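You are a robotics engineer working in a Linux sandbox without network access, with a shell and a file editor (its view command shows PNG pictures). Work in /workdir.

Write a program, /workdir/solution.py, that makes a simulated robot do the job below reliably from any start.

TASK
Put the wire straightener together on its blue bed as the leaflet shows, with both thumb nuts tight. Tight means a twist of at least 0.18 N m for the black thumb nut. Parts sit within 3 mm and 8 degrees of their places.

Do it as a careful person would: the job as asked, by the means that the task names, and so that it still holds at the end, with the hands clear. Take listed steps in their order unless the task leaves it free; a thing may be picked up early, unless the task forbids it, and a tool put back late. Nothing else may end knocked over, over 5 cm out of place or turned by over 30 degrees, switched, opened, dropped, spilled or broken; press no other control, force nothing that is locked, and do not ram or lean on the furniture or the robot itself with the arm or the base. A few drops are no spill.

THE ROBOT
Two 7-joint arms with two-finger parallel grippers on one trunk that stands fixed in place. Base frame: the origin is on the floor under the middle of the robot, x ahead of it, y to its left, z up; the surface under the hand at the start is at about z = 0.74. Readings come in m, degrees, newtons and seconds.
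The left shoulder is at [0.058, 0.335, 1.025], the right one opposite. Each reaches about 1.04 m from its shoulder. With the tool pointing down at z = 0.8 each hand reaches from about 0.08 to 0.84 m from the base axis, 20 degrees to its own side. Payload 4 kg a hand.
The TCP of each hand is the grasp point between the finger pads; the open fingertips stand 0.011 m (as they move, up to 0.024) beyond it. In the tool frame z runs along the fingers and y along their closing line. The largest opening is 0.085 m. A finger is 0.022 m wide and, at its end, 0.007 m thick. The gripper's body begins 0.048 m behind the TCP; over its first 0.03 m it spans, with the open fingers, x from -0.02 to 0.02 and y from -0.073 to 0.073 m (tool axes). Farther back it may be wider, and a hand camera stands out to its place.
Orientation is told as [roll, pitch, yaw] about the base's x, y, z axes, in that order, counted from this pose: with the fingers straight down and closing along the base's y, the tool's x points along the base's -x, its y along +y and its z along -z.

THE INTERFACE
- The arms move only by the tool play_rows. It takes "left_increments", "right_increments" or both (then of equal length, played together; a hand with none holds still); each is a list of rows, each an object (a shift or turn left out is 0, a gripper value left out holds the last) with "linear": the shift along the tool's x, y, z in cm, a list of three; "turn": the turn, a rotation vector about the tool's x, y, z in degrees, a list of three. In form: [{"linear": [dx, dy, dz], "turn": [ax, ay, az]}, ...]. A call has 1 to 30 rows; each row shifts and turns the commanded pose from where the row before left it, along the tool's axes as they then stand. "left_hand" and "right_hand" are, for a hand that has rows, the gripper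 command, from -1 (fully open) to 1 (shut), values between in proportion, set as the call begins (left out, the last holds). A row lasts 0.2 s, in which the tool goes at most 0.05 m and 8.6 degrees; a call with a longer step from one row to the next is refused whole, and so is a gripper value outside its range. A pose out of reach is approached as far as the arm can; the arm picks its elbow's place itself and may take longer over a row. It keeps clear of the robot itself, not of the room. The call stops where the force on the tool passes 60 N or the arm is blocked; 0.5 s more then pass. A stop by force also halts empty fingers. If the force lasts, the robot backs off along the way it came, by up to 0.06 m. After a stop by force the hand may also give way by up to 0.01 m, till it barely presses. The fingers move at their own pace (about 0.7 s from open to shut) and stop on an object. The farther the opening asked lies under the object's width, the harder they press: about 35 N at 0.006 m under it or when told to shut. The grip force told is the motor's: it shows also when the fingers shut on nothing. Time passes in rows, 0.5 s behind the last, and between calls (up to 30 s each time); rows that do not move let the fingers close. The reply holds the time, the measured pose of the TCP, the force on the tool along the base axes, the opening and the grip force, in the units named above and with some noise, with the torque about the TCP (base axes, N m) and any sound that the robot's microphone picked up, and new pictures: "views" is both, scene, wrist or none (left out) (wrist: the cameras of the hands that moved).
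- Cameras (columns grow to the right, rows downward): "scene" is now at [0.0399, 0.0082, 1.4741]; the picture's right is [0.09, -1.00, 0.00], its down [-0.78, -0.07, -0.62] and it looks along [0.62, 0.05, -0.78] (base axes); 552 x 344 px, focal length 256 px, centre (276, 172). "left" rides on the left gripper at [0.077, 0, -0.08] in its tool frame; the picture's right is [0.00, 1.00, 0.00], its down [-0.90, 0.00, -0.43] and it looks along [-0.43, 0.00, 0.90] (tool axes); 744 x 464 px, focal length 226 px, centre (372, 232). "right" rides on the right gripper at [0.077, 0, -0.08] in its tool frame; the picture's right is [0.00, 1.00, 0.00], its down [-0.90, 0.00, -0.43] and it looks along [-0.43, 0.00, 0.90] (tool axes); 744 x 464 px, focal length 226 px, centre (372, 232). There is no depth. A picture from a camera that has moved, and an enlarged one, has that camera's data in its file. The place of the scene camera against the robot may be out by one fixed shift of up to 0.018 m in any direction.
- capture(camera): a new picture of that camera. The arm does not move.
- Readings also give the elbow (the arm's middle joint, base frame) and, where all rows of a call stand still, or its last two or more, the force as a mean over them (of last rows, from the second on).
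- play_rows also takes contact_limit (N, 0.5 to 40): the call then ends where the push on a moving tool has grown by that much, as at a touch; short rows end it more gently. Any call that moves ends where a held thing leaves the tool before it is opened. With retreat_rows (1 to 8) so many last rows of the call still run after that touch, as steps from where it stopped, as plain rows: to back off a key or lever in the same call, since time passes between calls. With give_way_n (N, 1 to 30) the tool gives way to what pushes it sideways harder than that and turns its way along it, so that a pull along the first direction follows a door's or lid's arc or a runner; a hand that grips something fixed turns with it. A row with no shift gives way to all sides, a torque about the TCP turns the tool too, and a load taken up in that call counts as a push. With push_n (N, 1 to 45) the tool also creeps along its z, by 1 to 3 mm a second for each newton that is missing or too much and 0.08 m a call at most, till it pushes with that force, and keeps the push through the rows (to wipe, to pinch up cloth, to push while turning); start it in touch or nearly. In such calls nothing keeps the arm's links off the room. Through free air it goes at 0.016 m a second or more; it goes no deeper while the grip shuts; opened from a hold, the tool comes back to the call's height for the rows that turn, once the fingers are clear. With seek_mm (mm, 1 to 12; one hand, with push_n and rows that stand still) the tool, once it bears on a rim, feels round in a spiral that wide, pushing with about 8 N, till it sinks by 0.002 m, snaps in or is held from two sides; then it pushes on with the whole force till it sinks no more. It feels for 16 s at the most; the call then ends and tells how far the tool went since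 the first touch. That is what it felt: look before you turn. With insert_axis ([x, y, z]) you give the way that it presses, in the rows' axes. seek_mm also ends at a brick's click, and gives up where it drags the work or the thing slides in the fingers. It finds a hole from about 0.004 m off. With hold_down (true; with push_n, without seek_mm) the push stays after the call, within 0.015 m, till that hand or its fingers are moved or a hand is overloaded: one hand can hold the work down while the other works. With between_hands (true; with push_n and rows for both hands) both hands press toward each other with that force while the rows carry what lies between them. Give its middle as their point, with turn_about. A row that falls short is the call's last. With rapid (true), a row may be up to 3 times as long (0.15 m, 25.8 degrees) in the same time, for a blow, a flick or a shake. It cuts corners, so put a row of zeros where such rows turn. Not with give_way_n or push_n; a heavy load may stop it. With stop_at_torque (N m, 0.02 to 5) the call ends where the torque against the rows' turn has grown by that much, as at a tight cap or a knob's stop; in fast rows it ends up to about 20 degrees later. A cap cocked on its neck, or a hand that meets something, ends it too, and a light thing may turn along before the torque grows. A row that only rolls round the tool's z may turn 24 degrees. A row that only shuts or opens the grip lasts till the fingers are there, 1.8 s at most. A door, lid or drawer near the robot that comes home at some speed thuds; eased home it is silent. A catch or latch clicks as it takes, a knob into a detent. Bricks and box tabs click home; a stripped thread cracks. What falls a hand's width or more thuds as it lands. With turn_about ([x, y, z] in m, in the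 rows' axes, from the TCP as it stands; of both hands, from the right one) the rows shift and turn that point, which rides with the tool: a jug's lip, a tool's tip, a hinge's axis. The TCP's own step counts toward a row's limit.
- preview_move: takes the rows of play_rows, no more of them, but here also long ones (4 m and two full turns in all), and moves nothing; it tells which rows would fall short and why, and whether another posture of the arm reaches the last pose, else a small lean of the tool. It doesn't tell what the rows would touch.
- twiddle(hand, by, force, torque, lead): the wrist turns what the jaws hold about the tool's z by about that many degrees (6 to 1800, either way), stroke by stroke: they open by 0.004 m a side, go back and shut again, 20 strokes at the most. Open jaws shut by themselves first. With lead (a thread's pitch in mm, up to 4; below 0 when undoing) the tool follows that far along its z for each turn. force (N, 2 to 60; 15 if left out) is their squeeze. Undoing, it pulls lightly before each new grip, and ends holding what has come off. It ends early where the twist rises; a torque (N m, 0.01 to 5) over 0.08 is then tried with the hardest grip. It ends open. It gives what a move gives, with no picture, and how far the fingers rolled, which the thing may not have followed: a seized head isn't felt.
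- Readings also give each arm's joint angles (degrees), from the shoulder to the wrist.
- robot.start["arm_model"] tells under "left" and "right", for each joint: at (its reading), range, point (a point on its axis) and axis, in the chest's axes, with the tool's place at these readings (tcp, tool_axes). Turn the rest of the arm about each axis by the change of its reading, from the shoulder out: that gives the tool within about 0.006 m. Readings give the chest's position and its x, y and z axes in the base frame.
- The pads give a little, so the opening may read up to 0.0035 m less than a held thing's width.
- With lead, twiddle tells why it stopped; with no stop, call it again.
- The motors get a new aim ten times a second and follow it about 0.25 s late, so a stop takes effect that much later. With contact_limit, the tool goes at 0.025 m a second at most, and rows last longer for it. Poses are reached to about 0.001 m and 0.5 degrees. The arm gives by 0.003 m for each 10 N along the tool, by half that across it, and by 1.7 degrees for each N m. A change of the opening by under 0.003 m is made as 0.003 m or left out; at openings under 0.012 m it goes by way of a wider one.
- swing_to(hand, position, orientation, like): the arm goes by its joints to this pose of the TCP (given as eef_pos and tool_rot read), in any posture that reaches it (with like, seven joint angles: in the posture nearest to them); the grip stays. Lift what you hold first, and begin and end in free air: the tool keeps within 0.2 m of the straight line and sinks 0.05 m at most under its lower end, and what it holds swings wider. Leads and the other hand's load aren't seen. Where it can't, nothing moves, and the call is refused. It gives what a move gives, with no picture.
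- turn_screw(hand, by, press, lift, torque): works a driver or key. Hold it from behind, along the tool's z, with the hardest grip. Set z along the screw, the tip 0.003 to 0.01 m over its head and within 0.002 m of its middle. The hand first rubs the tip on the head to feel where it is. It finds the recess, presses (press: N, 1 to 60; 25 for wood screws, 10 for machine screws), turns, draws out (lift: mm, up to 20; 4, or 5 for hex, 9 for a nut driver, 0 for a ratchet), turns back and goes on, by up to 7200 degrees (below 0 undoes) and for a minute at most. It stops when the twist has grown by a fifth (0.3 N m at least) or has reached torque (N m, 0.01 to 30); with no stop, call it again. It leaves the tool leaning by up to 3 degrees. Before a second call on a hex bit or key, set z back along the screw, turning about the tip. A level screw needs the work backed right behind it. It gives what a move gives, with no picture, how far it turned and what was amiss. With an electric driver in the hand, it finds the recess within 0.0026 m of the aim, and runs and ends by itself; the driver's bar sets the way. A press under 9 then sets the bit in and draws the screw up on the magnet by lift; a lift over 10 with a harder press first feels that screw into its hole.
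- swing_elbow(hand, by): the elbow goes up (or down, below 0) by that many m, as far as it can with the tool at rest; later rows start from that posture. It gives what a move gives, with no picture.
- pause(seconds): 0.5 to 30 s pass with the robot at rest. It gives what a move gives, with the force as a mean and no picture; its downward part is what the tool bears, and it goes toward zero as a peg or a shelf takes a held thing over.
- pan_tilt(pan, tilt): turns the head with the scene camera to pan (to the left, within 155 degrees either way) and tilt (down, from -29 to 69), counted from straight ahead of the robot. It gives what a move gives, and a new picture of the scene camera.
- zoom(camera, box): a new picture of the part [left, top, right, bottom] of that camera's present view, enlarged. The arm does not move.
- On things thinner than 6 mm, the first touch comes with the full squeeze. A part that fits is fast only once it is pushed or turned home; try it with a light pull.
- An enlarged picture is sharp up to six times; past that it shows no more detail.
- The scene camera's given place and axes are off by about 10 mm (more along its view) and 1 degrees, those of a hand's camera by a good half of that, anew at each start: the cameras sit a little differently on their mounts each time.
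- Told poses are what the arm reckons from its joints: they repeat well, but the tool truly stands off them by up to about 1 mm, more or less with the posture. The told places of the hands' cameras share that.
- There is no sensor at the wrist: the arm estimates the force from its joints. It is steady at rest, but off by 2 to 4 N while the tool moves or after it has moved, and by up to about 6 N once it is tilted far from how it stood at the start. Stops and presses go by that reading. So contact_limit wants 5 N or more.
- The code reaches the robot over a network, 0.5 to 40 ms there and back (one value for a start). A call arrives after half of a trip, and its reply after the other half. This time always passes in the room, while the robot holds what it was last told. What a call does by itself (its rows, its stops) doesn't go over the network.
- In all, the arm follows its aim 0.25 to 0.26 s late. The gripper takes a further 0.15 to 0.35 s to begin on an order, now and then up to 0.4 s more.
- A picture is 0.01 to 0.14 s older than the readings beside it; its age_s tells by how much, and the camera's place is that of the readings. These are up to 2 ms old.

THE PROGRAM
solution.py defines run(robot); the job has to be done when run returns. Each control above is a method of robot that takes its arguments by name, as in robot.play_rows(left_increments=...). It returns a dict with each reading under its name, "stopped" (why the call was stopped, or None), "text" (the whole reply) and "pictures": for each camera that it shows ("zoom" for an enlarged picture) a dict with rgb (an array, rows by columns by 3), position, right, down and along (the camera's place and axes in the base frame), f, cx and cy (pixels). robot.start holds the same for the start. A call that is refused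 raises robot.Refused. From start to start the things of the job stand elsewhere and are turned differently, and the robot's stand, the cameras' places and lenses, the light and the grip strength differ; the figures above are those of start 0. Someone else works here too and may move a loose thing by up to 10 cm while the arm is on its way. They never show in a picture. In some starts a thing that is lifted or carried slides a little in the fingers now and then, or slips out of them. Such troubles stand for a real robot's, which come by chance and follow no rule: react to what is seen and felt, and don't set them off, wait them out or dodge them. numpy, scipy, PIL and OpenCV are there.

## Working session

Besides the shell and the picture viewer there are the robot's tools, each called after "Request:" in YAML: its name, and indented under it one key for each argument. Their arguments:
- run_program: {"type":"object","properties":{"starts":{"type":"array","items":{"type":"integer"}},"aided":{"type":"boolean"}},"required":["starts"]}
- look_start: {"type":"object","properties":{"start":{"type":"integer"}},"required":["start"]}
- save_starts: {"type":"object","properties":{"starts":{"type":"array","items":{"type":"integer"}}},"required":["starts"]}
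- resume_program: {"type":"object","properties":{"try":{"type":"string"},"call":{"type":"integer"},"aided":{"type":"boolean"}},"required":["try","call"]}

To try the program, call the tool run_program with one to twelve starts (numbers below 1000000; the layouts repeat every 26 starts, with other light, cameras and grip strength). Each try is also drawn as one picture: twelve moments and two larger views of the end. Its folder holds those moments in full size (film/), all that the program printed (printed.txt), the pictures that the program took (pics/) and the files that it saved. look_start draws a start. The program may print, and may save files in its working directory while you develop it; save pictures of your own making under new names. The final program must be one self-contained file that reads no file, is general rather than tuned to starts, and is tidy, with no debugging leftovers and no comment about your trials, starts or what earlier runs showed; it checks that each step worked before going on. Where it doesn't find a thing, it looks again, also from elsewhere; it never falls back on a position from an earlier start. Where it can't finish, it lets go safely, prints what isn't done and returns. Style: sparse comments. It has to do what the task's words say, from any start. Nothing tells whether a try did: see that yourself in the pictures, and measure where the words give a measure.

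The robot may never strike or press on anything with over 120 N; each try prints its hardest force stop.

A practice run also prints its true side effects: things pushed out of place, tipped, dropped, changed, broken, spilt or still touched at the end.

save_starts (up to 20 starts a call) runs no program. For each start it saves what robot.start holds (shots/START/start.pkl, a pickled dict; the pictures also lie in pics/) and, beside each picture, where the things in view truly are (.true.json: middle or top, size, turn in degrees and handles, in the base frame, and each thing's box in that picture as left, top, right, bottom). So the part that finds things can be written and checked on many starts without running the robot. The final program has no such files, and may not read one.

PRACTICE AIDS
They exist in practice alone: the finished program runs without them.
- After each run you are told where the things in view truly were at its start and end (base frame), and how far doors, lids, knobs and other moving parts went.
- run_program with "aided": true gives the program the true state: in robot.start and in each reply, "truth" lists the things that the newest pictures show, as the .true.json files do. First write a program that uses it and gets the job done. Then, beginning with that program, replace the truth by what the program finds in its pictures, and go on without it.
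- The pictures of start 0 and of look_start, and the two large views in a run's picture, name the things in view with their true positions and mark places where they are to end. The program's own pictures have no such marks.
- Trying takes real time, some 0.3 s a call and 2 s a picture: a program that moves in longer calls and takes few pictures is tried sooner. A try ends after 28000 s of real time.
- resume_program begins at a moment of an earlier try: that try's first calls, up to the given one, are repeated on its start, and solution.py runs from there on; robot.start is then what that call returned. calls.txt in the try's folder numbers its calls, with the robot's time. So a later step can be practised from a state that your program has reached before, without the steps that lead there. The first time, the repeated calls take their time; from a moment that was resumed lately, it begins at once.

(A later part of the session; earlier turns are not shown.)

```bash
cd /workdir; cat src/g_plan.py src/h_scout.py
```

```text
# ---------------------------------------------------------------- grips

# The ways to grip each part: the axis that the fingers close along, the width, and the box that their pads touch.
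FACES = {
    "block": [(1, 20, (-18, 0, 0), (18, 0, 10)), (0, 36, (0, -10, 0), (0, 10, 10))],
    "bar": [(0, 7, (0, -40, 0), (0, 40, 26)), (1, 80, (-3.5, 0, 0), (3.5, 0, 26)),
            (2, 26, (-3.5, -40, 13), (3.5, 40, 13))],
    "spacer": [(1, 16, (0, 0, 0.6), (0, 0, 9.4)), (2, 10, (-6, -6, 5), (6, 6, 5))],
    "roller": [(1, 32, (0, 0, 0.6), (0, 0, 13.4)), (2, 14, (-12, -12, 7), (12, 12, 7))],
    "guide": [(0, 20, (0, -6, 0), (0, 6, 30)), (1, 12, (-10, 0, 0), (10, 0, 30)), (2, 30, (-10, -6, 15), (10, 6, 15))],
    "plate": [(0, 56, (0, -94, 0), (0, 94, 6))],
    "nut": [(1, 26, (0, 0, 4.2), (0, 0, 15.4)), (2, 16, (-6, -6, 8), (6, 6, 8))],
}
# The directions that may point up when a part is set down to be taken anew.
RESTS = {"block": (EZ, EX, -EX, EY, -EY), "bar": (EZ, EX), "guide": (EZ, -EZ, EX, EY), "plate": (EZ,),
         "spacer": (EZ, EX), "roller": (EZ, EX), "nut": (EZ, -EZ, EX)}
# From ample to tight: the gap at each open finger and the room beside it (mm), and the cost.
ROOMS = [(6, 3, 0), (3.5, 2, 0.8), (2.3, 1, 2.5), (1.7, 0, 8)]
# How far above its seat a part may be let go, to slide down its pin (mm).
RELEASES = {"spacer": (0, 10), "roller": (0, 5)}
REGRIP_COST, HOPELESS = 6, 70

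Hold = collections.namedtuple("Hold", "arm tool width gap")
Move = collections.namedtuple("Move", "cost pick put at final")


def stances(kind, axis):
    """The tool's axes and sideways offsets (mm) for grips that close along one of a part's axes."""
    closing, ahead = np.eye(3)[axis], EX if axis == 2 else -EZ
    pitches = np.add.outer((-90, 0, 90, 180), (0, 10, 20, 30, 39, 51, 60, 70, 80)).ravel()
    pitches = [0] if kind in ROUND and axis == 2 else pitches[pitches < 90] if kind in FLIPPABLE else pitches
    sideways = (0, -18, 18, -34, 34, -54, 54) if kind == "plate" else (0, -3.7, 3.7, -6, 6, -9, 9)
    for sign, pitch, aside in itertools.product((1, -1) if kind == "block" else (1,), pitches, sideways):
        z = rot(closing * pitch * DEG) @ ahead
        skews = (0, -4, 4, -7, 7) if kind == "plate" else (0,) if kind in ROUND or aside else (0, -7, 7)
        for skew in skews if abs(pitch) <= 30 else (0,):
            axes = rot(np.cross(closing, ahead) * skew * DEG) @ np.c_[np.cross(sign * closing, z), sign * closing, z]
            yield axes, aside, abs(skew) / 3.5 + 0.2 * (aside != 0)


def grips_on(kind, axis, width, low, high):
    """Each grip on a pair of faces, rated by the pad that covers less of its face."""
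    middle = np.add(low, high) / 2
    steps = [np.linspace(a, b, int(min((b - a) / 0.4, 40)) + 1) for a, b in zip(low, high)]
    patch = np.array(list(itertools.product(*steps)))
    faces = [patch - middle + side * width / 2 * np.eye(3)[axis] for side in (-1, 1)]
    for (axes, aside, cost), depth in itertools.product(stances(kind, axis), (*range(-4, 6), 6, 8, 10)):
        on_pads = [face @ axes - (aside, 0, depth) for face in faces]
        held = min((p[(np.abs(p[:, 0]) < 10.3) & (p[:, 2] < -0.5)] for p in on_pads), key=len)[:, ::2]
        spread = np.ptp(held, axis=0) if len(held) else np.zeros(2)
        if np.linalg.norm(spread) >= 2.3 and (spread[1] >= 2 or axis == 2 or kind in ROUND):
            along, deep = held.mean(0)
            cost += (5 / np.linalg.norm(spread)) ** 3 + (2 / (0.5 - deep)) ** 2 + ((along + aside) / 22) ** 2
            yield pose((middle + axes @ (aside, 0, depth - finger_tip(width))) * MM, axes), width, cost


@functools.cache
def grips(kind):
    """Tool poses in a part's frame, with the widths between the fingers and how poorly they hold."""
    points, found = SHAPES[kind].points[::3], []
    for face in FACES[kind]:
        body = gripper_shape(face[1])
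        body.boxes = body.boxes[4:]
        found += [grip for grip in grips_on(kind, *face) if body.distance(apply(inv(grip[0]), points)).min() > 3 * MM]
    return tuple(np.array(column) for column in zip(*found))


def approach(tools):
    """The way in: as near straight down as the pads allow."""
    closing = tools[..., :3, 1]
    return unit(closing * closing[..., 2:] - EZ)


def room_for(tools, width, terrain, under=0.9):
    """For each tool pose the widest gap to which the terrain lets the fingers open (mm), and how cramped they are."""
    gaps, costs = np.zeros(len(tools)), np.full(len(tools), np.inf)
    backed = tools.copy()
    backed[:, :3, 3] -= 0.012 * approach(tools)
    shut = gripper_skin(width)[0]
    for gap, beside, cost in ROOMS:
        fingers, body = gripper_skin(round(width + 2 * gap))
        left = np.flatnonzero((gaps == 0) & (width + 2 * gap < FULL_OPENING))
        clear = np.full(len(tools), np.inf)
        for poses, points, margin, extra in ((tools, shut[shut[:, 2] == shut[:, 2].max()][::5], beside, 0),
                                             (tools, np.vstack([fingers, shut]), beside, 0),
                                             (backed, fingers, beside, 0), (tools, body, 2 * beside + 3, 4)):
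            clear[left] = np.minimum(clear[left], -terrain.sunk(poses[left], points, margin) / MM - extra)
            left = left[clear[left] > under]
        gaps[left], costs[left] = gap, cost + np.maximum(2.2 - clear[left], 0) ** 2
    return gaps, costs


class Holds:
    """What each grip on a part at a pose costs each arm, over all the part's symmetries.

    facing is the side on which the camera had best be.
    """

    def __init__(self, arms, kind, at, terrain, steepest, extra=0, facing=(0, 0, 0)):
        self.arms, self.frames, (self.table, self.widths, _) = arms, at @ symmetries(kind), grips(kind)
        tools = self.frames[:, None] @ self.table
        lean, slant = angle(tools[..., :3, 2], -EZ), np.abs(tools[..., 2, 1])
        fair = (lean < steepest * DEG) & (slant < max(slant.min() + 0.14, 0.2)) & (slant < 0.65)
        costs, gaps = np.full((len(arms), *fair.shape), np.inf), np.zeros(fair.shape)
        costs[:, fair] = [arm.strain(tools[fair]) + arm.wariness(tools[fair]) for arm in arms]
        for width in set(self.widths):
            some = np.isfinite(costs).any(0) & (self.widths == width)
            gaps[some], cramped = room_for(tools[some], width, terrain)
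            costs[:, some] += cramped
        costs += extra + 1.5 * (lean / (steepest * DEG)) ** 2 + 0.2 * np.minimum(lean / (10 * DEG), 1)
        costs -= 3 * tools[..., :3, 0] @ facing
        self.costs, self.best = costs.min(1), costs.argmin(1)
        self.gaps = np.take_along_axis(gaps, self.best, 0)

    def hold(self, arm, grip):
        tool = self.frames[self.best[arm, grip]] @ self.table[grip]
        return Hold(self.arms[arm], tool, self.widths[grip], self.gaps[arm, grip])


def resting(kind, rotation, spot):
    shape = SHAPES[kind]
    return pose(spot - (rotation @ shape.middle) * (1, 1, 0) - EZ * (shape.hull @ rotation[2]).min(), rotation)


def lying(kind, ups, spot):
    """The poses in which a part can lie at a spot, with one of the directions pointing up."""
    return [resting(kind, rot(EZ * yaw * DEG) @ align(up, EZ), spot) for up in ups for yaw in range(0, 360, 30)]


def stopovers(arms, kind, spot, terrain):
    rotations = distinct(kind, np.array(lying(kind, RESTS[kind], spot))[:, :3, :3], 10 * DEG)
    return [Holds(arms, kind, resting(kind, rotation, spot), terrain, 62) for rotation in rotations]


def plan(arms, thing, seat, terrain, spots):
    """The first move of the cheapest way to bring a part to its seat, if need be by way of a free spot."""
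    kind = thing.kind
    poor, pick = grips(kind)[2], Holds(arms, kind, thing.at, terrain, 62)
    finals = [Holds(arms, kind, shifted(seat, EZ * height * MM), terrain, 32, 3 * (height > 0))
              for height in RELEASES.get(kind, (0,))]
    targets, onward = finals, np.array([put.costs for put in finals])
    for spot in spots:
        if (pick.costs + poor + onward).min() < REGRIP_COST + 1:
            break
        stops = stopovers(arms, kind, spot, terrain)
        targets, onward = finals + stops, onward[:len(finals)]
        for _ in range(3):
            rest = [stop.costs + REGRIP_COST + (stop.costs + poor + onward.min(0)).min() for stop in stops]
            onward = np.concatenate([onward[:len(finals)], rest])
        if np.isfinite(pick.costs + onward).any():
            break
    total = pick.costs + poor + onward
    target, arm, grip = np.unravel_index(total.argmin(), total.shape)
    pick, put = pick.hold(arm, grip), targets[target].hold(arm, grip)
    return Move(total.min(), pick, put, put.tool @ inv(pick.tool) @ thing.at, target < len(finals))


def strokes(thing, terrain, way, attitude):
    """Level strokes of the shut fingers, with their costs: some shove a part, and one drags it by its top."""
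    fingers, across = np.vstack(gripper_skin(0)), np.cross(EZ, way)
    tip = attitude @ EZ * finger_tip(0) * MM
    points = apply(thing.at, thing.shape.points) - thing.centre

    def level_path(start, length):
        return np.array([pose(start - tip + way * along, attitude) for along in np.linspace(0, length, 5)])

    for aside in (0, -0.3, 0.3):
        met = points[np.abs(points @ across - aside * thing.shape.radius) < 0.011]
        lever = -(met @ way).min(initial=0)
        path = level_path(thing.centre + across * aside * thing.shape.radius - way * (lever + 0.016), 0.028)
        path[:, 2, 3] += terrain.sunk(path, fingers, 1).max() + 1.5 * MM
        bite = (thing.centre[2] + met[:, 2].max(initial=-1) - apply(path[0], fingers)[:, 2].min()) / MM
        if bite > 1.5:
            yield 4 / bite + 3 * abs(aside) + lever / 0.02, path
    path = level_path(thing.centre, 0.025)
    path[:, 2, 3] += Terrain(np.zeros(MAP_SIZE, np.float32), [thing]).sunk(path[:1], fingers)[0] - 3 * MM
    if terrain.sunk(path, fingers, 1).max() < 0:
        yield 3, path


def crowding(thing, shift, terrain):
    """How much of a part would be close to something, were it shifted."""
    ahead = apply(thing.at, thing.shape.points) + shift
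    return np.mean(terrain.height(ahead, 12) > ahead[:, 2].min() + 4 * MM)


def pushes(arms, thing, terrain):
    """The strokes that bring a part toward open ground and within reach, each with its cost and arm."""
    for heading in range(0, 360, 30):
        way = rot(EZ * heading * DEG) @ EX
        ahead = apply(thing.at, thing.shape.points) + 0.02 * way
        if (terrain.height(ahead) - ahead[:, 2]).max() > 4 * MM:
            continue
        crowded = crowding(thing, 0.02 * way, terrain)
        outward = way[:2] @ unit(thing.centre[:2] - WITHIN_REACH)
        for spin, lean in itertools.product(range(0, 360, 90), (0, 15, 30)):
            attitude = aimed(rot(EY * -lean * DEG) @ -EZ, (heading + spin) * DEG)
            for cost, path in strokes(thing, terrain, way, attitude):
                cost += 15 * crowded + 0.5 * outward + lean / 30
                yield from ((cost + (arm.strain(path) + arm.wariness(path)).max(), arm, path) for arm in arms)


# ---------------------------------------------------------------- looking round

# Where wide pictures are taken: places across the board and along it, from its middle.
ON_BOARD, ROUND_BOARD = ((0,), (0, 0.3, -0.3)), ((-0.25, 0.1), (-0.5, -0.17, 0.17, 0.5))


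class Trouble(Exception):
    pass


def around(point, radius):
    return point + radius * np.array(list(itertools.product((-1, 1), (-1, 1), (-0.3, 0.3))))


def overhead(tools, rays):
    """Prefers sight lines straight down, with the camera on the robot's side of the hand."""
    return (angle(rays, -EZ) / (15 * DEG)) ** 2 + 5 * tools[:, 0, 0]


def afresh(shots, target):
    """Rates sight lines by how much they add to the pictures at hand."""
    def wish(tools, rays):
        alike = sum(np.exp(-(angle(rays, target - shot.eye) / (35 * DEG)) ** 2) for shot in shots)
        return 5 * alike + (angle(rays, -EZ) / (50 * DEG)) ** 4
    return wish


def telling(shots, thing):
    """Rates sight lines on a part: fresh ones, and for a guide those that meet its drilled face."""
    def wish(tools, rays):
        return afresh(shots, thing.centre)(tools, rays) - 6 * (thing.kind == "guide") * np.abs(rays @ thing.at[:3, 1])
    return wish


class Scout(Bench):
    """Moves the hand cameras about to learn where things are."""

    def __init__(self, robot):
        super().__init__()
        readings = dict(robot.start)
        self.arms = [Arm(robot, name, readings) for name in HANDS]
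        self.parked, self.datums = set(), {}

    def park(self, arm):
        if arm not in self.parked:
            self.parked.add(arm)
            goal = pose(arm.shoulder + (0.33, 0.17 * arm.side, -0.03), aimed(-EZ, 80 * DEG * arm.side))
            arm.follow(arm.route(goal, self.skyline()))
            if arm.tangled and arm.is_at(goal, 0.05):
                log("  UNTANGLE", arm.name, arm.read("joint angles"))
                with contextlib.suppress(arm.robot.Refused):
                    arm.call("swing_to", hand=arm.name, position=goal[:3, 3].tolist(), like=arm.home,
                             orientation=[0, 0, 80 * arm.side])
                log("  ->", arm.read("joint angles"))

    def go(self, arm, goal, load=None, tolerance=5 * MM):
        """Takes a hand to a pose, with the other one out of the way; tells whether it arrived."""
        for other in self.arms:
            if other is not arm:
                self.park(other)
        for _ in range(2):
            if arm.tangled and load is None:
                self.park(arm)
            self.parked.discard(arm)
            there = arm.follow(arm.route(goal, self.skyline(), load))
            log("  GO", arm.name, arm.readings["stopped"], (arm.tool - goal)[:3, 3] / MM, turn_between(arm.tool, goal) / DEG, arm.read("joint angles")) if not there else None
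            if there or arm.readings["stopped"] and load is not None:
                break
        return arm.is_at(goal, tolerance)

    def face(self, target, distance, wish, arms=None):
        """Brings a camera to where it sees the target; gives its arm."""
        terrain = self.skyline()
        options = [(*arm.vantage(target, distance, terrain, wish), arm) for arm in arms or self.arms]
        cost, tool, arm = min(options, key=lambda option: option[0] + 0.5 * (option[2] in self.parked))
        if cost == np.inf:
            return None
        self.go(arm, tool)
        arm.tried.append(tool)
        return arm

    def find_bed(self, arm):
        """Finds the bed, and gives the picture that shows it."""
        level = TABLE + (BOARD_SIZE[2] + BED_SIZE[2]) * MM
        for x, y in itertools.product((0.64, 0.52, 0.72), (0, 0.15, -0.15)):
            if self.face(np.array([x, y, level]), 0.35, overhead, [arm]):
                shot = arm.snap()
                score, bed = sight_bed(shot, level)
                if score > 0.4:
                    self.move_bed(bed.at)
                    return shot
        raise Trouble("the bed is not to be seen")

    def move_bed(self, at):
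        self.bed = self.bed or Thing("bed", at)
        for thing in self.fitted:
            thing.at = at @ inv(self.bed.at) @ thing.at
        self.bed.at = at

    def circle_bed(self, arm):
        """Looks at the bed from several sides; gives the shots with their matches on it."""
        shots, sightings = [], []

        def wish(tools, rays):
            turned = sum(np.exp(-(turn_between(tools, shot.tool) / (60 * DEG)) ** 2) for shot in shots)
            return 3 * turned + 0.5 * afresh(shots, self.bed.centre)(tools, rays)

        while len(sightings) < 6 and len(shots) < 14 and self.face(self.bed.centre, 0.25, wish, [arm]):
            shots.append(arm.snap(apply(self.bed.at, self.bed.shape.hull * (1.3, 1.15, 1))))
            score, bed = lock_bed(shots[-1], self.bed.at)
            if score > 0.45:
                sightings.append((shots[-1], matches(bed, shots[-1], (), 0.4 * MM)))
        if len(sightings) < 4:
            raise Trouble(f"the {arm.name} camera does not show the bed well enough")
        return sightings

    def calibrate(self):
        """Learns how the cameras sit on the hands, such that both see the bed at one height."""
        rounds, beds = {}, []
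        for arm in self.arms[::-1]:
            rounds[arm] = self.circle_bed(arm)
            beds.append(calibrate(arm, rounds[arm], self.bed.at))
            self.move_bed(beds[-1])
            log("cal", arm.name, self.bed.at[:3, 3] / MM, arm.mount[:3, 3] / MM)
        self.move_bed(nudged(beds[0], twist_between(*beds) / 2))
        self.datums = {arm: calibrate(arm, rounds[arm], self.bed.at, 0.01) for arm in self.arms}

    def map_table(self, shots):
        heading = rot(EZ * np.arctan2(self.bed.at[1, 0], self.bed.at[0, 0]))
        self.board = Thing("board", pose(self.bed.at[:3, 3] - EZ * BED_SIZE[2] * MM, heading))
        refine(self.board, shots, (30, 30, 0.01, 0.001, 0.001, 2), reaches=(25, 15, 8, 4, 2, 1))
        self.ground = map_ground(shots, self.board)

    def overlook(self, target):
        arm = self.face(target, 0.38, overhead)
        if arm and arm.opening < 80:
            arm.grip(FULL_OPENING)
        return arm and arm.snap()

    def scan(self, wide):
        """Takes stock of the parts that lie flat in a wide picture; gives the spots that it has looked at."""
        self.forget_absent(wide)
        tried, shots = [], []
        while self.lacking() and len(tried) < 24:
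            fresh = [(spot, radius) for spot, radius in self.spots(wide) if angle(spot - wide.eye, -EZ) < 42 * DEG
                     and all(np.linalg.norm(spot - old) > 8 * MM for old, _ in tried)]
            if not fresh:
                break
            spot, radius = fresh[0]
            tried.append(fresh[0])
            if not self.over_bed(spot) and wide.frames(around(spot, 0.7 * radius)).all():
                framing = [shot for shot in shots if shot.frames(around(spot, radius + 0.012)).all()]
                shots = framing or [wide.arm.snap(around(spot, radius + 0.025))]
                merit, thing = self.recognise(shots[:1], spot, self.suspects())
                log("  spot", spot / MM // 1, thing and thing.kind, round(merit, 2), thing and round(thing.certainty, 2))
                if merit > 0.45:
                    self.admit(thing)
        return tried

    def study(self, spot, radius, patience=1):
        """Looks at a doubtful spot closely and from several sides, for a part that may lie at a slant."""
        shots, blanks, arms = [], [], None
        while self.lacking() and len(shots) < 3 and len(blanks) < patience:
            if not (arm := self.face(spot, 0.2, afresh(shots + blanks, spot), arms)):
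                return
            arms, shot = [arm], arm.snap(around(spot, radius + 0.035))
            if shots:
                shots.append(shot)
                spot = self.ranged(spot, shots) if len(shots) == 2 else spot
                flat, slanted = (self.recognise(shots, spot, self.suspects(), tumbled) for tumbled in (False, True))
                merit, thing = best_of([(1.05 * flat[0], flat[1]), slanted])
                log("  study", len(shots), spot / MM // 1, flat[1] and flat[1].kind, flat[0], slanted[1] and slanted[1].kind, slanted[0], thing and angle(thing.at[:3, 2], EZ) / DEG)
                if merit > (0.55 if len(shots) < 3 else 0.3):
                    return self.admit(thing)
                if merit < 0.12:
                    return
                spot = thing.centre
            elif near := [entry for entry in self.spots(shot) if np.linalg.norm(entry[0] - spot) < radius + 0.015]:
                (spot, radius), shots = near[0], [shot]
            else:
                log("  blank", spot / MM // 1)
                blanks.append(shot)

    def resolve(self, doubts, near, studied):
        """Studies the doubtful spots, the likeliest first, for as long as parts are missing."""
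        def unlikelihood(doubt):
            return self.astray(doubt[0]) / 0.05 + np.linalg.norm(doubt[0] - near) / 0.3 - min(doubt[1], 0.015) / 0.01

        for spot, radius in sorted(doubts, key=unlikelihood):
            if not self.accounts_for(spot) and all(np.linalg.norm(spot - old) > 0.015 for old in studied):
                studied.append(spot)
                self.study(spot, radius)

    def stations(self, across, along):
        return [apply(self.board.at, (x, y, 0)) for x in across for y in along]

    def sweep(self, stations, near, studied):
        doubts = []
        for station in sorted(stations, key=lambda station: np.linalg.norm(station - near)):
            if self.lacking() and (wide := self.overlook(station)):
                doubts += self.scan(wide)
        self.resolve(doubts, near, studied)

    def search(self, near, kind):
        """Looks for a missing part: first near a place, then all over the board, then on the table round it."""
        near, studied = np.r_[near[:2], self.board.at[2, 3]], []
        doubts = self.scan(wide) if (wide := self.overlook(near)) else []
        if self.missing(kind) > 0:
            self.resolve([doubt for doubt in doubts if np.linalg.norm(doubt[0] - near) < 0.2], near, studied)
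        if self.missing(kind) > 0 and self.over_bed(near, 0.02):
            self.study(near + 0.04 * EZ, 0.05, 3)
        for places in (ON_BOARD, ROUND_BOARD):
            if self.missing(kind) > 0:
                self.sweep(self.stations(*places), near, studied)

    def survey(self):
        self.loose, self.supports = [], []
        self.map_table([self.find_bed(self.arms[1])])
        self.calibrate()
        wides, doubts, studied = [], [], []
        for station in self.stations(*ON_BOARD):
            if wide := self.overlook(station):
                wides.append(wide)
                self.map_table(wides)
                doubts += self.scan(wide)
        self.resolve(doubts, self.bed.centre, studied)
        self.sweep(self.stations(*ROUND_BOARD), self.bed.centre, studied)
```

```bash
cd /workdir; cat src/i_job.py
```

```text
# ---------------------------------------------------------------- the job

# Each seat on the bed, in the leaflet's order, and how far above it the part first meets its pin or walls (mm).
Step = collections.namedtuple("Step", "kind place entry")
STEPS = [
    *(Step("block", (-22.6, y, 0), 5) for y in (-25, 25)),
    Step("bar", (-45.2, 0, 0), 10),
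    *(Step("spacer", (x, y, 0), 26) for x, y in PINS),
    *(Step("roller", (x, y, 10), 16) for x, y in PINS),
    *(Step("roller", (-16.4, y, 10), 16) for y in (-25, 25)),
    *(Step("guide", (0, y, 0), 9) for y in (-110, 110)),
    Step("plate", (0, 0, POST_TOP), 16),
    *(Step("nut", (x, y, 37.5), 5) for x, y in POSTS),
]
PLATE_TOP, THREAD_PITCH = POST_TOP + 6, 1.0
SNUG, FIRM = 0.3, 0.42  # N m


class Load:
    """A part in the fingers, with its pose in the tool frame."""

    def __init__(self, hold, thing, held):
        self.arm, self.width, self.gap, self.thing, self.held = hold.arm, hold.width, hold.gap, thing, held

    @property
    def present(self):
        return self.arm.holds(self.width)

    def tool_for(self, at):
        return at @ inv(self.held)

    def measure(self, shot, others):
        """Finds how the part sits between the fingers; tells whether it could be made out.

        One picture says little about a part's depth or a thin part's swing, so these change only on good evidence.
        """
        def moved():
            return np.linalg.norm(thing.centre - apply(expected, thing.shape.middle)) / MM

        thing, axes, expected = self.thing, shot.tool[:3, :3], shot.tool @ self.held
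        thing.at, give = expected, 0.2 if self.width < 13 and not thing.tumbled else 3
        score = refine(thing, [shot], (1.5, 0.5, 0.1, 2, give, 2), others, axes=axes)
        if score < 0.6 or moved() > 1.8:
            pinch = apply(shot.tool, EZ * (finger_tip(self.width) - 4) * MM)
            tries = [(score + (0.12 if moved() <= 1.8 else -0.03), thing.at)]
            for sink, swing in itertools.product((0, 2, 4, 7, 10), (0, -8, 8, -18, 18, -30, 30)):
                thing.at = shifted(about(expected, pinch, rot(axes[:, 1] * swing * DEG)), -EZ * sink * MM)
                fit = refine(thing, [shot], (1.5, 0.5, 3, 2, 8, 2), others, axes=axes)
                tries.append((fit - moved() / 100 - turn_between(thing.at, expected) / (300 * DEG), thing.at))
            log("  SLID?", score, tries[0][0], best_of(tries[1:])[0])
            thing.at = best_of(tries)[1]
            score = agreement(thing, [shot], others)
        log("  in hand", round(score, 2), (thing.centre - apply(expected, thing.shape.middle)) @ axes / MM, rotvec(thing.at @ inv(expected)) @ axes / DEG)
        if score > 0.3:
            self.held = inv(shot.tool) @ thing.at
        return score > 0.3


class Job(Scout):
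    def __init__(self, robot):
        super().__init__(robot)
        self.load, self.tight = None, set()

    def missing(self, kind):
        return super().missing(kind) - bool(self.load and self.load.thing.kind == kind)

    def seat(self, step):
        return self.bed.at @ pose(np.array(step.place) * MM)

    def candidates(self, step):
        """The loose parts for a seat: first any that lies on the bed, then those on the seat's side."""
        for attempt in range(4):
            if any(part.kind == step.kind for part in self.loose):
                break
            if attempt % 2:
                self.loose = []
            self.search(self.bed.centre, step.kind)
        parts = sorted((part for part in self.loose if part.kind == step.kind), key=lambda part: part.centre[1])
        if not parts:
            raise Trouble(f"no {step.kind} is to be found")
        rank = sum(other.kind == step.kind and other not in self.seats
                   and self.seat(other)[1, 3] < self.seat(step)[1, 3] for other in STEPS)
        return sorted(parts, key=lambda part: (not self.over_bed(part.centre), abs(parts.index(part) - rank)))

    def look_again(self, thing):
        """Finds a part anew that isn't as it was thought to be."""
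        if thing in self.loose:
            self.loose.remove(thing)
        self.study(thing.centre, thing.shape.radius)
        self.search(thing.centre, thing.kind)

    def read_hole(self, guide):
        """Looks at a guide's drilled face, to tell which end is its top."""
        shots = []
        while abs(guide.certainty) < 0.2 and len(shots) < 2:
            if not (arm := self.face(guide.centre, 0.18, telling(shots, guide))):
                break
            shots.append(arm.snap(around(guide.centre, 0.04)))
            if not self.refit(guide, shots[-1]):
                return self.look_again(guide)
        guide.certainty = max(guide.certainty, 0.2)

    def take(self, thing, hold, brush=0):
        """Picks a part up, unless things turn out not to be as thought."""
        arm, way, grip = hold.arm, approach(hold.tool), inv(thing.at) @ hold.tool
        if not self.go(arm, shifted(hold.tool, -0.05 * way), tolerance=0.02):
            return
        arm.grip(hold.width + 26)
        if not self.refit(thing, arm.snap(around(thing.centre, thing.shape.radius + 0.015))):
            return self.look_again(thing)
        if thing.kind == "guide" and thing.certainty < 0.2:
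            return
        tools = thing.at @ symmetries(thing.kind) @ grip
        tool = tools[turn_between(tools, hold.tool).argmin()]
        (gap,), _ = room_for(tool[None], hold.width, self.terrain(thing, brush), 0.5)
        log("  shift", (tool - hold.tool)[:3, 3] / MM, turn_between(tool, hold.tool) / DEG, "gap", gap)
        if not gap or turn_between(tool, hold.tool) > 8 * DEG or arm.strain(tool[None])[0] == np.inf:
            return

        arm.grip(hold.width + 2 * gap)
        fingers = apply(tool, gripper_skin(hold.width)[0])
        above = shifted(tool, -way * np.clip(thing.hull[:, 2].max() - fingers[:, 2].min() + 3 * MM, 5 * MM, 0.04))
        if arm.move(above, 0.01, contact_limit=10):
            arm.move(tool, 0.004, contact_limit=10)
        self.loose.remove(thing)
        miss = (inv(arm.tool) @ tool)[:3, 3]
        if np.linalg.norm(miss) < 2.5 * MM:
            arm.grip(0)
            log("  shut", miss / MM, arm.opening, hold.width, arm.read("contact_force"), arm.read("grasp_force"))
            if arm.holds(hold.width) and (not self.over_bed(thing.centre) or arm.ease_up(0.025)):
                self.load = Load(hold._replace(gap=gap), thing, shifted(inv(grip), miss * (1, 0, 1)))
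                return
            arm.grip(hold.width + 2 * gap)
        log("  MISSED", miss / MM, arm.readings["stopped"])
        arm.move(shifted(tool, -0.05 * way))
        self.look_again(thing)

    def carry(self, at):
        """Brings the held part to a pose; tells whether it got there."""
        load = self.load
        points = apply(load.held, np.vstack([load.thing.shape.hull, load.thing.shape.points]))
        return self.go(load.arm, load.tool_for(at), points) and load.present

    def let_go(self):
        load, self.load = self.load, None
        load.arm.grip(load.width + 2 * load.gap)
        load.arm.move(shifted(load.arm.aim, -0.045 * approach(load.arm.aim)), 0.012)

    def lose(self):
        """Looks for the part that has slipped from the fingers."""
        load, self.load = self.load, None
        log("  LOST", load.arm.tool[:3, 3] / MM)
        load.arm.grip(30)
        self.search(load.arm.tool[:3, 3], load.thing.kind)

    def free_places(self):
        """Poses on free spots in which the held part can be set down, the best first."""
        load, kind = self.load, self.load.thing.kind
        rests = np.array([at for spot in self.free_spots(kind) for at in lying(kind, UPS[kind], spot)])
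        rests = (rests[:, None] @ symmetries(kind)[::2 if kind in ROUND else 1]).reshape(-1, 4, 4)
        lifts = np.repeat([0, 3, 6, 12], len(rests))
        places = np.tile(rests, (4, 1, 1))
        places[:, 2, 3] += lifts * MM
        tools = places @ inv(load.held)
        cost = load.arm.strain(tools) + lifts + (angle(tools[:, :3, 2], -EZ) / (30 * DEG)) ** 2
        cost += 0.2 * turn_between(tools, load.arm.tool) + 3 * np.linalg.norm((tools - load.arm.tool)[:, :3, 3], axis=1)
        some = np.isfinite(cost)
        cost[some] += np.minimum(room_for(tools[some], load.width, self.terrain())[1], 50)
        return places[cost.argsort()]

    def set_down(self, at=None):
        """Puts the held part down on the board or the table."""
        load, arm, thing = self.load, self.load.arm, self.load.thing
        for attempt in range(4):
            if not load.present:
                return self.lose()
            if attempt or at is None:
                at = self.free_places()[attempt]
            if self.carry(shifted(at, 0.012 * EZ)):
                load.measure(arm.snap(around(at[:3, 3], thing.shape.radius + 0.02)), self.things)
                if room_for(load.tool_for(at)[None], load.width, self.terrain(), -1)[0][0]:
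                    break
        else:
            at = arm.tool @ load.held
            at[2, 3] += self.terrain().sunk(at[None], thing.shape.points)[0]
        arm.move(shifted(load.tool_for(at), -0.5 * MM * EZ), 0.002, contact_limit=6)
        log("  down", (arm.tool @ load.held - at)[:3, 3] / MM, arm.readings["stopped"] and arm.readings["stopped"][:30])
        thing.tumbled = False
        self.leave(at)

    def leave(self, at):
        """Lets go of the held part, which should now lie at a pose, and looks whether it does."""
        arm, thing = self.load.arm, self.load.thing
        self.let_go()
        thing.at = at
        self.loose.append(thing)
        if not self.refit(thing, arm.snap(around(thing.centre, thing.shape.radius + 0.02))):
            self.look_again(thing)

    def uncover(self, thing):
        """Slides a part out from under the cloth and lets go of it again, so that no cloth is carried off with it."""
        terrain, options = self.terrain(thing), []
        ways = [rot(EZ * heading * DEG) @ EX for heading in range(0, 360, 15)]
        way = min(ways, key=lambda way: crowding(thing, 0.022 * way, terrain))
        for brush in (0, 4, 7, 10, 14, 20, 30):
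            holds = Holds(self.arms, thing.kind, thing.at, self.terrain(thing, brush), 62, brush, way)
            costs = holds.costs + grips(thing.kind)[2]
            options.append((costs.min(), holds.hold(*np.unravel_index(costs.argmin(), costs.shape)), brush))
        cost, hold, brush = min(options, key=lambda option: option[0])
        log("  UNCOVER", [round(o[0], 1) for o in options], way, brush, hold.gap, angle(hold.tool[:3, 2], -EZ) / DEG)
        if cost == np.inf:
            return self.look_again(thing)
        hold.arm.tried.append(hold.tool)
        self.take(thing, hold, brush)
        if self.load:
            hold.arm.move(shifted(hold.arm.aim, MM * EZ))
            hold.arm.move(shifted(hold.arm.aim, 0.022 * way), 0.004, contact_limit=10)
            self.leave(shifted(hold.arm.tool @ self.load.held, -MM * EZ))

    def track_bed(self, shot, others):
        """Finds the bed's place as this picture shows it; gives False if it is plainly gone from there."""
        datum = self.datums[shot.arm]
        bed, others = Thing("bed", datum), [*self.fitted, *others]
        in_sight = len(shot.outline(bed, others)[0]) > 100
        score = refine(bed, [shot], (1, 1, 0.05, 0.02, 0.02, 0.3), others, FINE)
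        log("  bed", round(score, 2), (bed.at - datum)[:3, 3] / MM, len(shot.outline(bed, others)[0]))
        self.move_bed(bed.at if score > 0.35 else datum)
        return score > 0.25 or not in_sight

    def lower(self, goal, entry):
        """Lets the held part down to a tool pose, feeling for the way in if it catches; tells whether it's in."""
        def short():
            return (arm.tool - goal)[2, 3] / MM

        arm = self.load.arm
        arm.move(shifted(goal, EZ * (entry + 3) * MM))
        arm.move(shifted(goal, -EZ * (3 if self.load.thing.kind == "nut" else 1) * MM), 0.003, contact_limit=8)
        log("  short", (arm.tool - goal)[:3, 3] / MM, arm.read("contact_force"), "gap", self.load.gap, arm.readings["stopped"] and arm.readings["stopped"][20:60])
        if 2.5 < short() < entry + 4 and self.load.present:
            arm.play([{}] * 3, push_n=10, seek_mm=2.5, insert_axis=(-arm.tool[2, :3]).tolist())
            log("  SEEK", (arm.tool - goal)[:3, 3] / MM, arm.read("contact_force"), arm.readings["stopped"] and arm.readings["stopped"][20:60])
        return short() < max(2.5, entry - 10)

    def insert(self, step, move):
        """Brings the held part to its seat and checks it there."""
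        load, arm, thing = self.load, self.load.arm, self.load.thing
        play = 1.4 * MM * (step.kind == "block")  # a block goes in behind its stop and is then pushed up to it
        place = shifted(inv(self.bed.at) @ move.at, -EX * play)
        entry = step.entry + step.place[2] - (apply(place, thing.shape.middle) - thing.shape.middle)[2] / MM
        for _ in range(3):
            arrived = self.carry(shifted(self.bed.at @ place, EZ * (entry + 5) * MM))
            mouth = self.seat(step)[:3, 3] + EZ * step.entry * MM
            shot = arrived and arm.snap(around(mouth, thing.shape.radius + 0.03))
            if not load.present and np.linalg.norm((arm.tool - move.put.tool)[:2, 3]) < 0.015:
                log("  LOST at seat")
                return self.release(step)
            if not arrived:
                return self.set_down()
            measured = load.measure(shot, self.things)
            if not self.track_bed(shot, [thing]):
                self.set_down()
                return self.survey()
            goal = load.tool_for(self.bed.at @ place)
            (gap,), _ = room_for(goal[None], load.width, self.terrain(), -0.5)
            if not (measured and gap and arm.strain(goal[None])[0] < np.inf):
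                log("  NO ROOM", measured, gap)
                return self.set_down()
            load.gap = gap
            if self.lower(goal, entry):
                if play and load.present:
                    arm.move(shifted(arm.aim, self.bed.at[:3, 0] * 1.5 * play))
                return self.release(step)
            log("  BLOCKED")
            if not (load.present and arm.ease_up(0.012)):
                return self.release(step)
        self.set_down()
        self.review()

    def release(self, step):
        arm = self.load.arm
        self.let_go()
        if not self.seated(step, arm):
            self.search(self.seat(step)[:3, 3], step.kind)
            self.review()

    def is_home(self, step, off):
        """Whether a part that is off its seat by this pose counts as fitted. A block must leave room for the bar."""
        x, y, z = off[:3, 3] / MM
        in_the_way = step.kind == "block" and STEPS[2] not in self.seats and x < -1.2
        down = z < 1.5 + 2.5 * (step.kind == "nut") and angle(off[:3, 2], EZ) < 5 * DEG
        return np.hypot(x, y) < 2.2 and down and not in_the_way

    def seated(self, step, arm):
        """Looks whether a part sits the right way round on its seat, from up to three sides, and takes note of it."""
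        thing, shots, found = Thing(step.kind, self.seat(step)), [], 0
        self.seats.pop(step, None)
        while arm and len(shots) < 3:
            shots.append(arm.snap(around(thing.centre, thing.shape.radius + 0.03)))
            self.track_bed(shots[-1], [thing])
            trials = [Thing(step.kind, self.seat(step)) for _ in range(2)]
            EdgeMap(shots[-1], thing.centre, 0.7 * MM, 8 * MM).slide(trials[1], self.things)
            slack = (1, 1, 1.5 if step.kind == "nut" else 0.3, 1, 1, 2)
            score, trial = best_of((refine(t, shots[-1:], slack, self.things, (1.2, 0.7, 0.4)), t) for t in trials)
            off = inv(self.seat(step)) @ trial.at
            if score > 0.55 and self.is_home(step, off):
                found, thing.at = found + 1, trial.at
                thing.certainty += evidence(trial, shots[-1:], self.things)
            log("  seated", step.kind, round(score, 2), round(thing.certainty, 2), off[:3, 3] / MM, rotvec(off) / DEG)
            if found and abs(thing.certainty) > 0.15:
                break
            arm = len(shots) < 3 and self.face(thing.centre, 0.18, telling(shots, thing))
        if thing.certainty > (0.15 if found < 2 or step.kind == "block" else -0.15):
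            self.seats[step] = thing
        return step in self.seats

    def review(self):
        """Checks the fitted parts that nothing covers or holds; gives the steps that have come undone."""
        undone = []
        for index, step in enumerate(STEPS[:-3]):
            if step in self.seats:
                centre, later = self.seats[step].centre, [self.seats[s] for s in STEPS[index + 1:] if s in self.seats]
                if not any(other.hides(centre[None], centre + EZ)[0] for other in later + self.loose):
                    arm = self.face(centre, 0.2, telling([], self.seats[step]))
                    if arm and not self.seated(step, arm):
                        undone.append(step)
        log("  REVIEW", [step.kind for step in undone])
        return undone

    def choose(self, step):
        """The next part to move and its move. A part of another kind that lies on the bed is cleared away first."""
        strays = [thing for thing in self.loose if thing.kind != step.kind and self.over_bed(thing.centre)]
        for thing in strays or self.candidates(step):
            if thing.kind == "guide" and thing.certainty < 0.2:
                self.read_hole(thing)
                if thing not in self.loose:
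                    return None, None
            if thing.hull[:, 2].min() < self.board.at[2, 3] - 5 * MM and (wide := self.overlook(thing.centre)):
                self.map_cloth(wide)
                if self.covered(thing):
                    self.uncover(thing)
                    return None, None
            spots = self.free_spots(thing.kind)
            goal = resting(thing.kind, self.bed.at[:3, :3], spots[0]) if strays else self.seat(step)
            move = plan(self.arms, thing, goal, self.terrain(thing), spots)
            log(thing.kind, step.place, "t", self.arms[0].readings["time"], "at", thing.centre / MM // 1, move.pick.arm.name, "cost", move.cost, move.final, "lean", angle(move.pick.tool[:3, 2], -EZ) // DEG, angle(move.put.tool[:3, 2], -EZ) // DEG)
            if move.cost < HOPELESS:
                return thing, move._replace(final=move.final and not strays)
            if self.over_bed(thing.centre):
                break
        return thing, None

    def advance(self, step):
        """Makes one move toward getting a part onto its seat."""
        for nut, stud in itertools.product(self.loose, STEPS[-2:]):
            if nut.kind == "nut" and stud not in self.seats and self.is_home(stud, inv(self.seat(stud)) @ nut.at):
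                self.seats[stud] = nut  # its thread has caught, so it can't be lifted
                return self.loose.remove(nut)
        thing, move = self.choose(step)
        if move:
            move.pick.arm.tried.append(move.pick.tool)
            self.take(thing, move.pick)
        elif thing:
            self.jostle(thing)
            self.look_again(thing)
        if self.load and move.final:
            move.put.arm.tried.append(move.put.tool)
            self.insert(step, move)
        elif self.load:
            self.set_down(move.at)

    def jostle(self, thing):
        """Pushes a part that no grip can get at a little way."""
        options = pushes(self.arms, thing, self.terrain(thing))
        cost, arm, stroke = min(options, key=lambda push: push[0], default=(np.inf, None, None))
        log("  JOSTLE", cost, arm and arm.name, arm and stroke[0, :3, 3] / MM, arm and stroke[-1, :3, 3] / MM)
        if cost < np.inf and self.go(arm, shifted(stroke[0], 0.04 * EZ)):
            arm.tried.append(stroke[2])
            arm.grip(0)
            arm.move(stroke[0], 0.004, contact_limit=12)
            if arm.is_at(stroke[0], 5 * MM):
                arm.move(stroke[-1], 0.004, contact_limit=12)
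            log("  pushed", arm.tool[:3, 3] / MM, arm.readings["stopped"])
            arm.move(shifted(arm.aim, 0.04 * EZ))

    def nut_height(self, step, arm):
        """Measures from the side how far a nut stands above the plate (mm); gives None if it isn't on its stud."""
        nut, shots = self.seats.pop(step), []
        while arm:
            shots.append(arm.snap(around(nut.centre, 0.05)))
            self.track_bed(shots[-1], [nut])
            places = [np.array([*step.place[:2], PLATE_TOP + height]) * MM for height in range(10)]
            trials = [Thing("nut", self.bed.at @ pose(place)) for place in places]
            slack = (0.15, 0.15, 1, 0.3, 0.3, 1)
            score, trial = best_of((refine(t, shots[-1:], slack, self.things, (1, 0.6, 0.4)), t) for t in trials)
            log("  nut height", score, (inv(self.bed.at) @ trial.at)[2, 3] / MM - PLATE_TOP)
            if score > 0.45:
                self.seats[step] = trial
                return (inv(self.bed.at) @ trial.at)[2, 3] / MM - PLATE_TOP
            arm = len(shots) < 4 and self.face(nut.centre, 0.18, afresh(shots, nut.centre))
        return None

    def tighten(self, step):
        """Screws a nut down till it turns no more and is seen to sit on the plate."""
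        def tools():
            stud = apply(self.bed.at, np.array([*step.place[:2], 0]) * MM)
            spot = (*stud[:2], self.seats[step].at[2, 3] + (7 + finger_tip(26)) * MM)
            return np.array([pose(spot, aimed(rot(EY * -lean * DEG) @ -EZ, spin * DEG))
                             for lean in (0, 3, 6) for spin in range(0, 360, 10)])

        costs = np.array([arm.strain(tools()) + (arm.posture(tools())[2] / (90 * DEG)) ** 2 for arm in self.arms])
        costs += (angle(tools()[:, :3, 2], -EZ) / DEG) ** 2
        side, choice = np.unravel_index(costs.argmin(), costs.shape)
        arm, firm = self.arms[side], False
        log("tighten", arm.name, costs.min(), arm.readings["time"])
        for _ in range(7):
            self.go(arm, shifted(tools()[choice], 0.02 * EZ))
            arm.grip(40)
            height = self.nut_height(step, arm)
            if height is None:
                return
            if firm and height < 1.5:
                return self.tight.add(step)
            if not self.go(arm, shifted(tools()[choice], 0.02 * EZ)):
                return
            if arm.move(tools()[choice], 0.004, contact_limit=10):
                if firm:  # it has bound before reaching the plate
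                    arm.twiddle(-360, lead=-THREAD_PITCH, force=40)
                    firm = False
                elif arm.twiddle(1800, lead=THREAD_PITCH, torque=SNUG) or height < 0.5:
                    firm = arm.twiddle(300, torque=FIRM) or arm.twiddle(300, torque=SNUG) or height < 0.5
            arm.grip(40)
            arm.move(shifted(arm.aim, 0.02 * EZ))

    def pending(self, steps):
        return [step for step in steps if step not in self.seats or step.kind == "nut" and step not in self.tight]

    def assemble(self):
        self.survey()
        log("survey", self.arms[0].readings["time"], self.lacking())
        attempts = collections.Counter()
        for stage in (STEPS[:-3], STEPS):
            while steps := self.pending(stage) or self.review():
                step = steps[0]
                attempts[step] += 1
                if attempts[step] > 20:
                    raise Trouble(f"a {step.kind} could not be fitted")
                if attempts[step] == 1:
                    for arm in self.arms:
                        arm.tried.clear()
                if step in self.seats:
                    self.tighten(step)
                else:
                    self.advance(step)

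    def withdraw(self):
        if self.load:
            self.set_down()
        for arm in self.arms:
            self.park(arm)


def run(robot):
    job = Job(robot)
    try:
        job.assemble()
    except Exception as trouble:
        print("Stopped:", repr(trouble))
        print("Not fitted:", ", ".join(step.kind for step in STEPS if step not in job.seats) or "none")
        print("Nuts not tight:", len(POSTS) - len(job.tight))
    else:
        print("The straightener is assembled and both nuts are tight.")
    job.withdraw()
    log("END", job.arms[0].readings["time"])
```

Request:
run_program:
  starts: [49,60]

```text
start 49: the program ran to its end; ended at 4559 s after 1807 calls; force stops 0; side effects: none; picture: runs/038_start49/film.png
truly, at the start (base frame, m): slide block middle [0.572, 0.201, 0.771], turned 11.0 degrees; white wire guide middle [0.554, -0.003, 0.773], turned 129.0 degrees; slide block middle [0.58, 0.308, 0.771], turned -87.0 degrees; white wire guide middle [0.545, -0.132, 0.773], turned 141.0 degrees; brass spacer middle [0.676, 0.214, 0.763], turned -74.0 degrees; brass spacer middle [0.69, 0.294, 0.763], turned 62.0 degrees; brass spacer middle [0.626, 0.299, 0.763], turned 141.0 degrees; grooved roller middle [0.736, 0.22, 0.765], turned -106.0 degrees; grooved roller middle [0.747, 0.444, 0.765], turned 30.0 degrees; grooved roller middle [0.752, 0.388, 0.765], turned 125.0 degrees; grooved roller middle [0.645, 0.437, 0.765], turned 158.0 degrees; grooved roller middle [0.854, 0.343, 0.747], turned -75.0 degrees; red setting bar middle [0.736, 0.066, 0.771], turned 98.0 degrees; yellow keeper plate middle [0.75, -0.23, 0.773], turned -90.0 degrees; black thumb nut middle [0.689, -0.266, 0.766], turned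 -53.0 degrees; black thumb nut middle [0.603, -0.273, 0.766], turned -22.0 degrees
truly, at the end (base frame, m): slide block middle [0.631, 0.035, 0.788], turned -90.0 degrees; white wire guide middle [0.655, 0.17, 0.79], turned 90.0 degrees; slide block middle [0.632, 0.085, 0.788], turned -91.0 degrees; white wire guide middle [0.654, -0.05, 0.79], turned 90.0 degrees; grooved roller middle [0.672, 0.01, 0.792], turned -173.0 degrees; grooved roller middle [0.672, 0.11, 0.792], turned -78.0 degrees; grooved roller middle [0.672, 0.06, 0.792], turned -51.0 degrees; grooved roller middle [0.638, 0.084, 0.792], turned -114.0 degrees; grooved roller middle [0.637, 0.036, 0.792], turned 57.0 degrees; red setting bar middle [0.609, 0.06, 0.788], turned 90.0 degrees; yellow keeper plate middle [0.656, 0.06, 0.804], turned -90.0 degrees; black thumb nut middle [0.689, -0.266, 0.766], turned -53.0 degrees; black thumb nut middle [0.638, -0.021, 0.821], turned -45.0 degrees; green cloth middle [0.642, -0.562, 0.759], its own corners [[0.74, -0.643, 0.741], [0.651, -0.503, 0.744], [0.685, -0.471, 0.758], [0.51, -0.664, 0.741]], 31% lying open
Stopped: Trouble('a nut could not be fitted')
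Not fitted: nut
Nuts not tight: 2

start 60: the program ran to its end; ended at 1907 s after 612 calls; force stops 0; side effects: none; picture: runs/038_start60/film.png
truly, at the start (base frame, m): 
truly, at the end (base frame, m): slide block middle [0.632, -0.014, 0.788], turned -90.0 degrees; white wire guide middle [0.654, -0.149, 0.79], turned -90.0 degrees; slide block middle [0.632, -0.065, 0.788], turned -90.0 degrees; white wire guide middle [0.655, 0.071, 0.79], turned -90.0 degrees; brass spacer middle [0.672, 0.01, 0.78], turned 114.0 degrees; grooved roller middle [0.639, -0.065, 0.792], turned 122.0 degrees; grooved roller middle [0.639, -0.014, 0.792], turned -97.0 degrees; red setting bar middle [0.61, -0.04, 0.788], turned -90.0 degrees; yellow keeper plate middle [0.655, -0.04, 0.804], turned 90.0 degrees; black thumb nut middle [0.638, -0.121, 0.815], turned 169.0 degrees; black thumb nut middle [0.672, 0.041, 0.815], turned -4.0 degrees; green cloth middle [0.642, -0.661, 0.759], its own corners [[0.741, -0.742, 0.741], [0.651, -0.603, 0.744], [0.683, -0.566, 0.751], [0.511, -0.764, 0.741]], 31% lying open
The straightener is assembled and both nuts are tight.
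```

```bash
cd /workdir; grep -E "MEM|RSS" runs/038_start60/log.txt | head -70; grep -E "MEM" runs/038_start49/log.txt | head -40; grep RSS runs/038_start49/log.txt | tail -3
```

```text
  MEM Bench before 98 after 107 peak 107
  MEM Terrain before 117 after 125 peak 134
  MEM Terrain before 146 after 164 peak 163
  MEM EdgeMap before 129 after 133 peak 189
  MEM Terrain before 189 after 206 peak 205
  MEM Terrain before 203 after 220 peak 220
  MEM Terrain before 234 after 236 peak 235
  MEM Terrain before 257 after 257 peak 256
  MEM Terrain before 271 after 271 peak 271
  MEM map_ground before 239 after 286 peak 297
  MEM map_ground before 286 after 301 peak 316
  MEM orientations before 278 after 708 peak 708
  MEM Terrain before 712 after 726 peak 726
  MEM Terrain before 729 after 743 peak 743
  MEM orientations before 743 after 983 peak 983
  MEM Terrain before 986 after 1001 peak 1001
  RSS survey 1012 1012
  MEM Terrain before 1012 after 1025 peak 1025
  MEM Terrain before 1034 after 1051 peak 1051
  MEM map_cloth before 1025 after 1017 peak 1068
  MEM height before 1082 after 1082 peak 1082
  MEM height before 1095 after 1095 peak 1095
  MEM hold before 1162 after 1162 peak 1162
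  RSS advance 1032 1162
  RSS advance 1038 1163
  RSS advance 1058 1163
  RSS advance 1058 1163
  RSS advance 1024 1163
  RSS advance 1024 1163
  RSS advance 1020 1163
  RSS advance 1024 1163
  RSS advance 1031 1163
  RSS advance 1024 1163
  RSS advance 1024 1163
  RSS advance 1024 1163
  RSS advance 1024 1163
  RSS advance 1028 1163
  RSS advance 1028 1163
  RSS advance 1028 1163
  RSS advance 1028 1163
  RSS advance 1028 1163
  RSS advance 1032 1163
  RSS advance 1037 1163
  RSS advance 1032 1163
  RSS advance 1028 1163
  RSS advance 1036 1163
  RSS advance 1033 1163
  RSS advance 1040 1163
  RSS advance 1041 1163
  RSS tighten 1058 1163
  RSS advance 1036 1163
  RSS advance 1037 1163
  RSS tighten 1054 1163
  MEM Bench before 98 after 107 peak 106
  MEM Terrain before 117 after 125 peak 134
  MEM Terrain before 146 after 163 peak 163
  MEM EdgeMap before 129 after 133 peak 189
  MEM Terrain before 188 after 205 peak 205
  MEM Terrain before 202 after 220 peak 219
  MEM Terrain before 235 after 235 peak 235
  MEM Terrain before 257 after 257 peak 257
  MEM Terrain before 273 after 273 peak 272
  MEM map_ground before 227 after 291 peak 306
  MEM map_ground before 291 after 306 peak 321
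  MEM orientations before 270 after 706 peak 706
  MEM Terrain before 711 after 724 peak 724
  MEM Terrain before 728 after 739 peak 739
  MEM Terrain before 756 after 773 peak 773
  MEM height before 784 after 793 peak 793
  MEM height before 801 after 810 peak 810
  MEM height before 818 after 827 peak 827
  MEM height before 832 after 841 peak 841
  MEM orientations before 801 after 1016 peak 1016
  MEM Terrain before 1019 after 1033 peak 1033
  MEM Terrain before 1042 after 1059 peak 1059
  MEM height before 1066 after 1074 peak 1074
  MEM height before 1083 after 1091 peak 1091
  MEM height before 1099 after 1107 peak 1107
  RSS tighten 1064 1107
  RSS tighten 1064 1107
  RSS tighten 1064 1107
```

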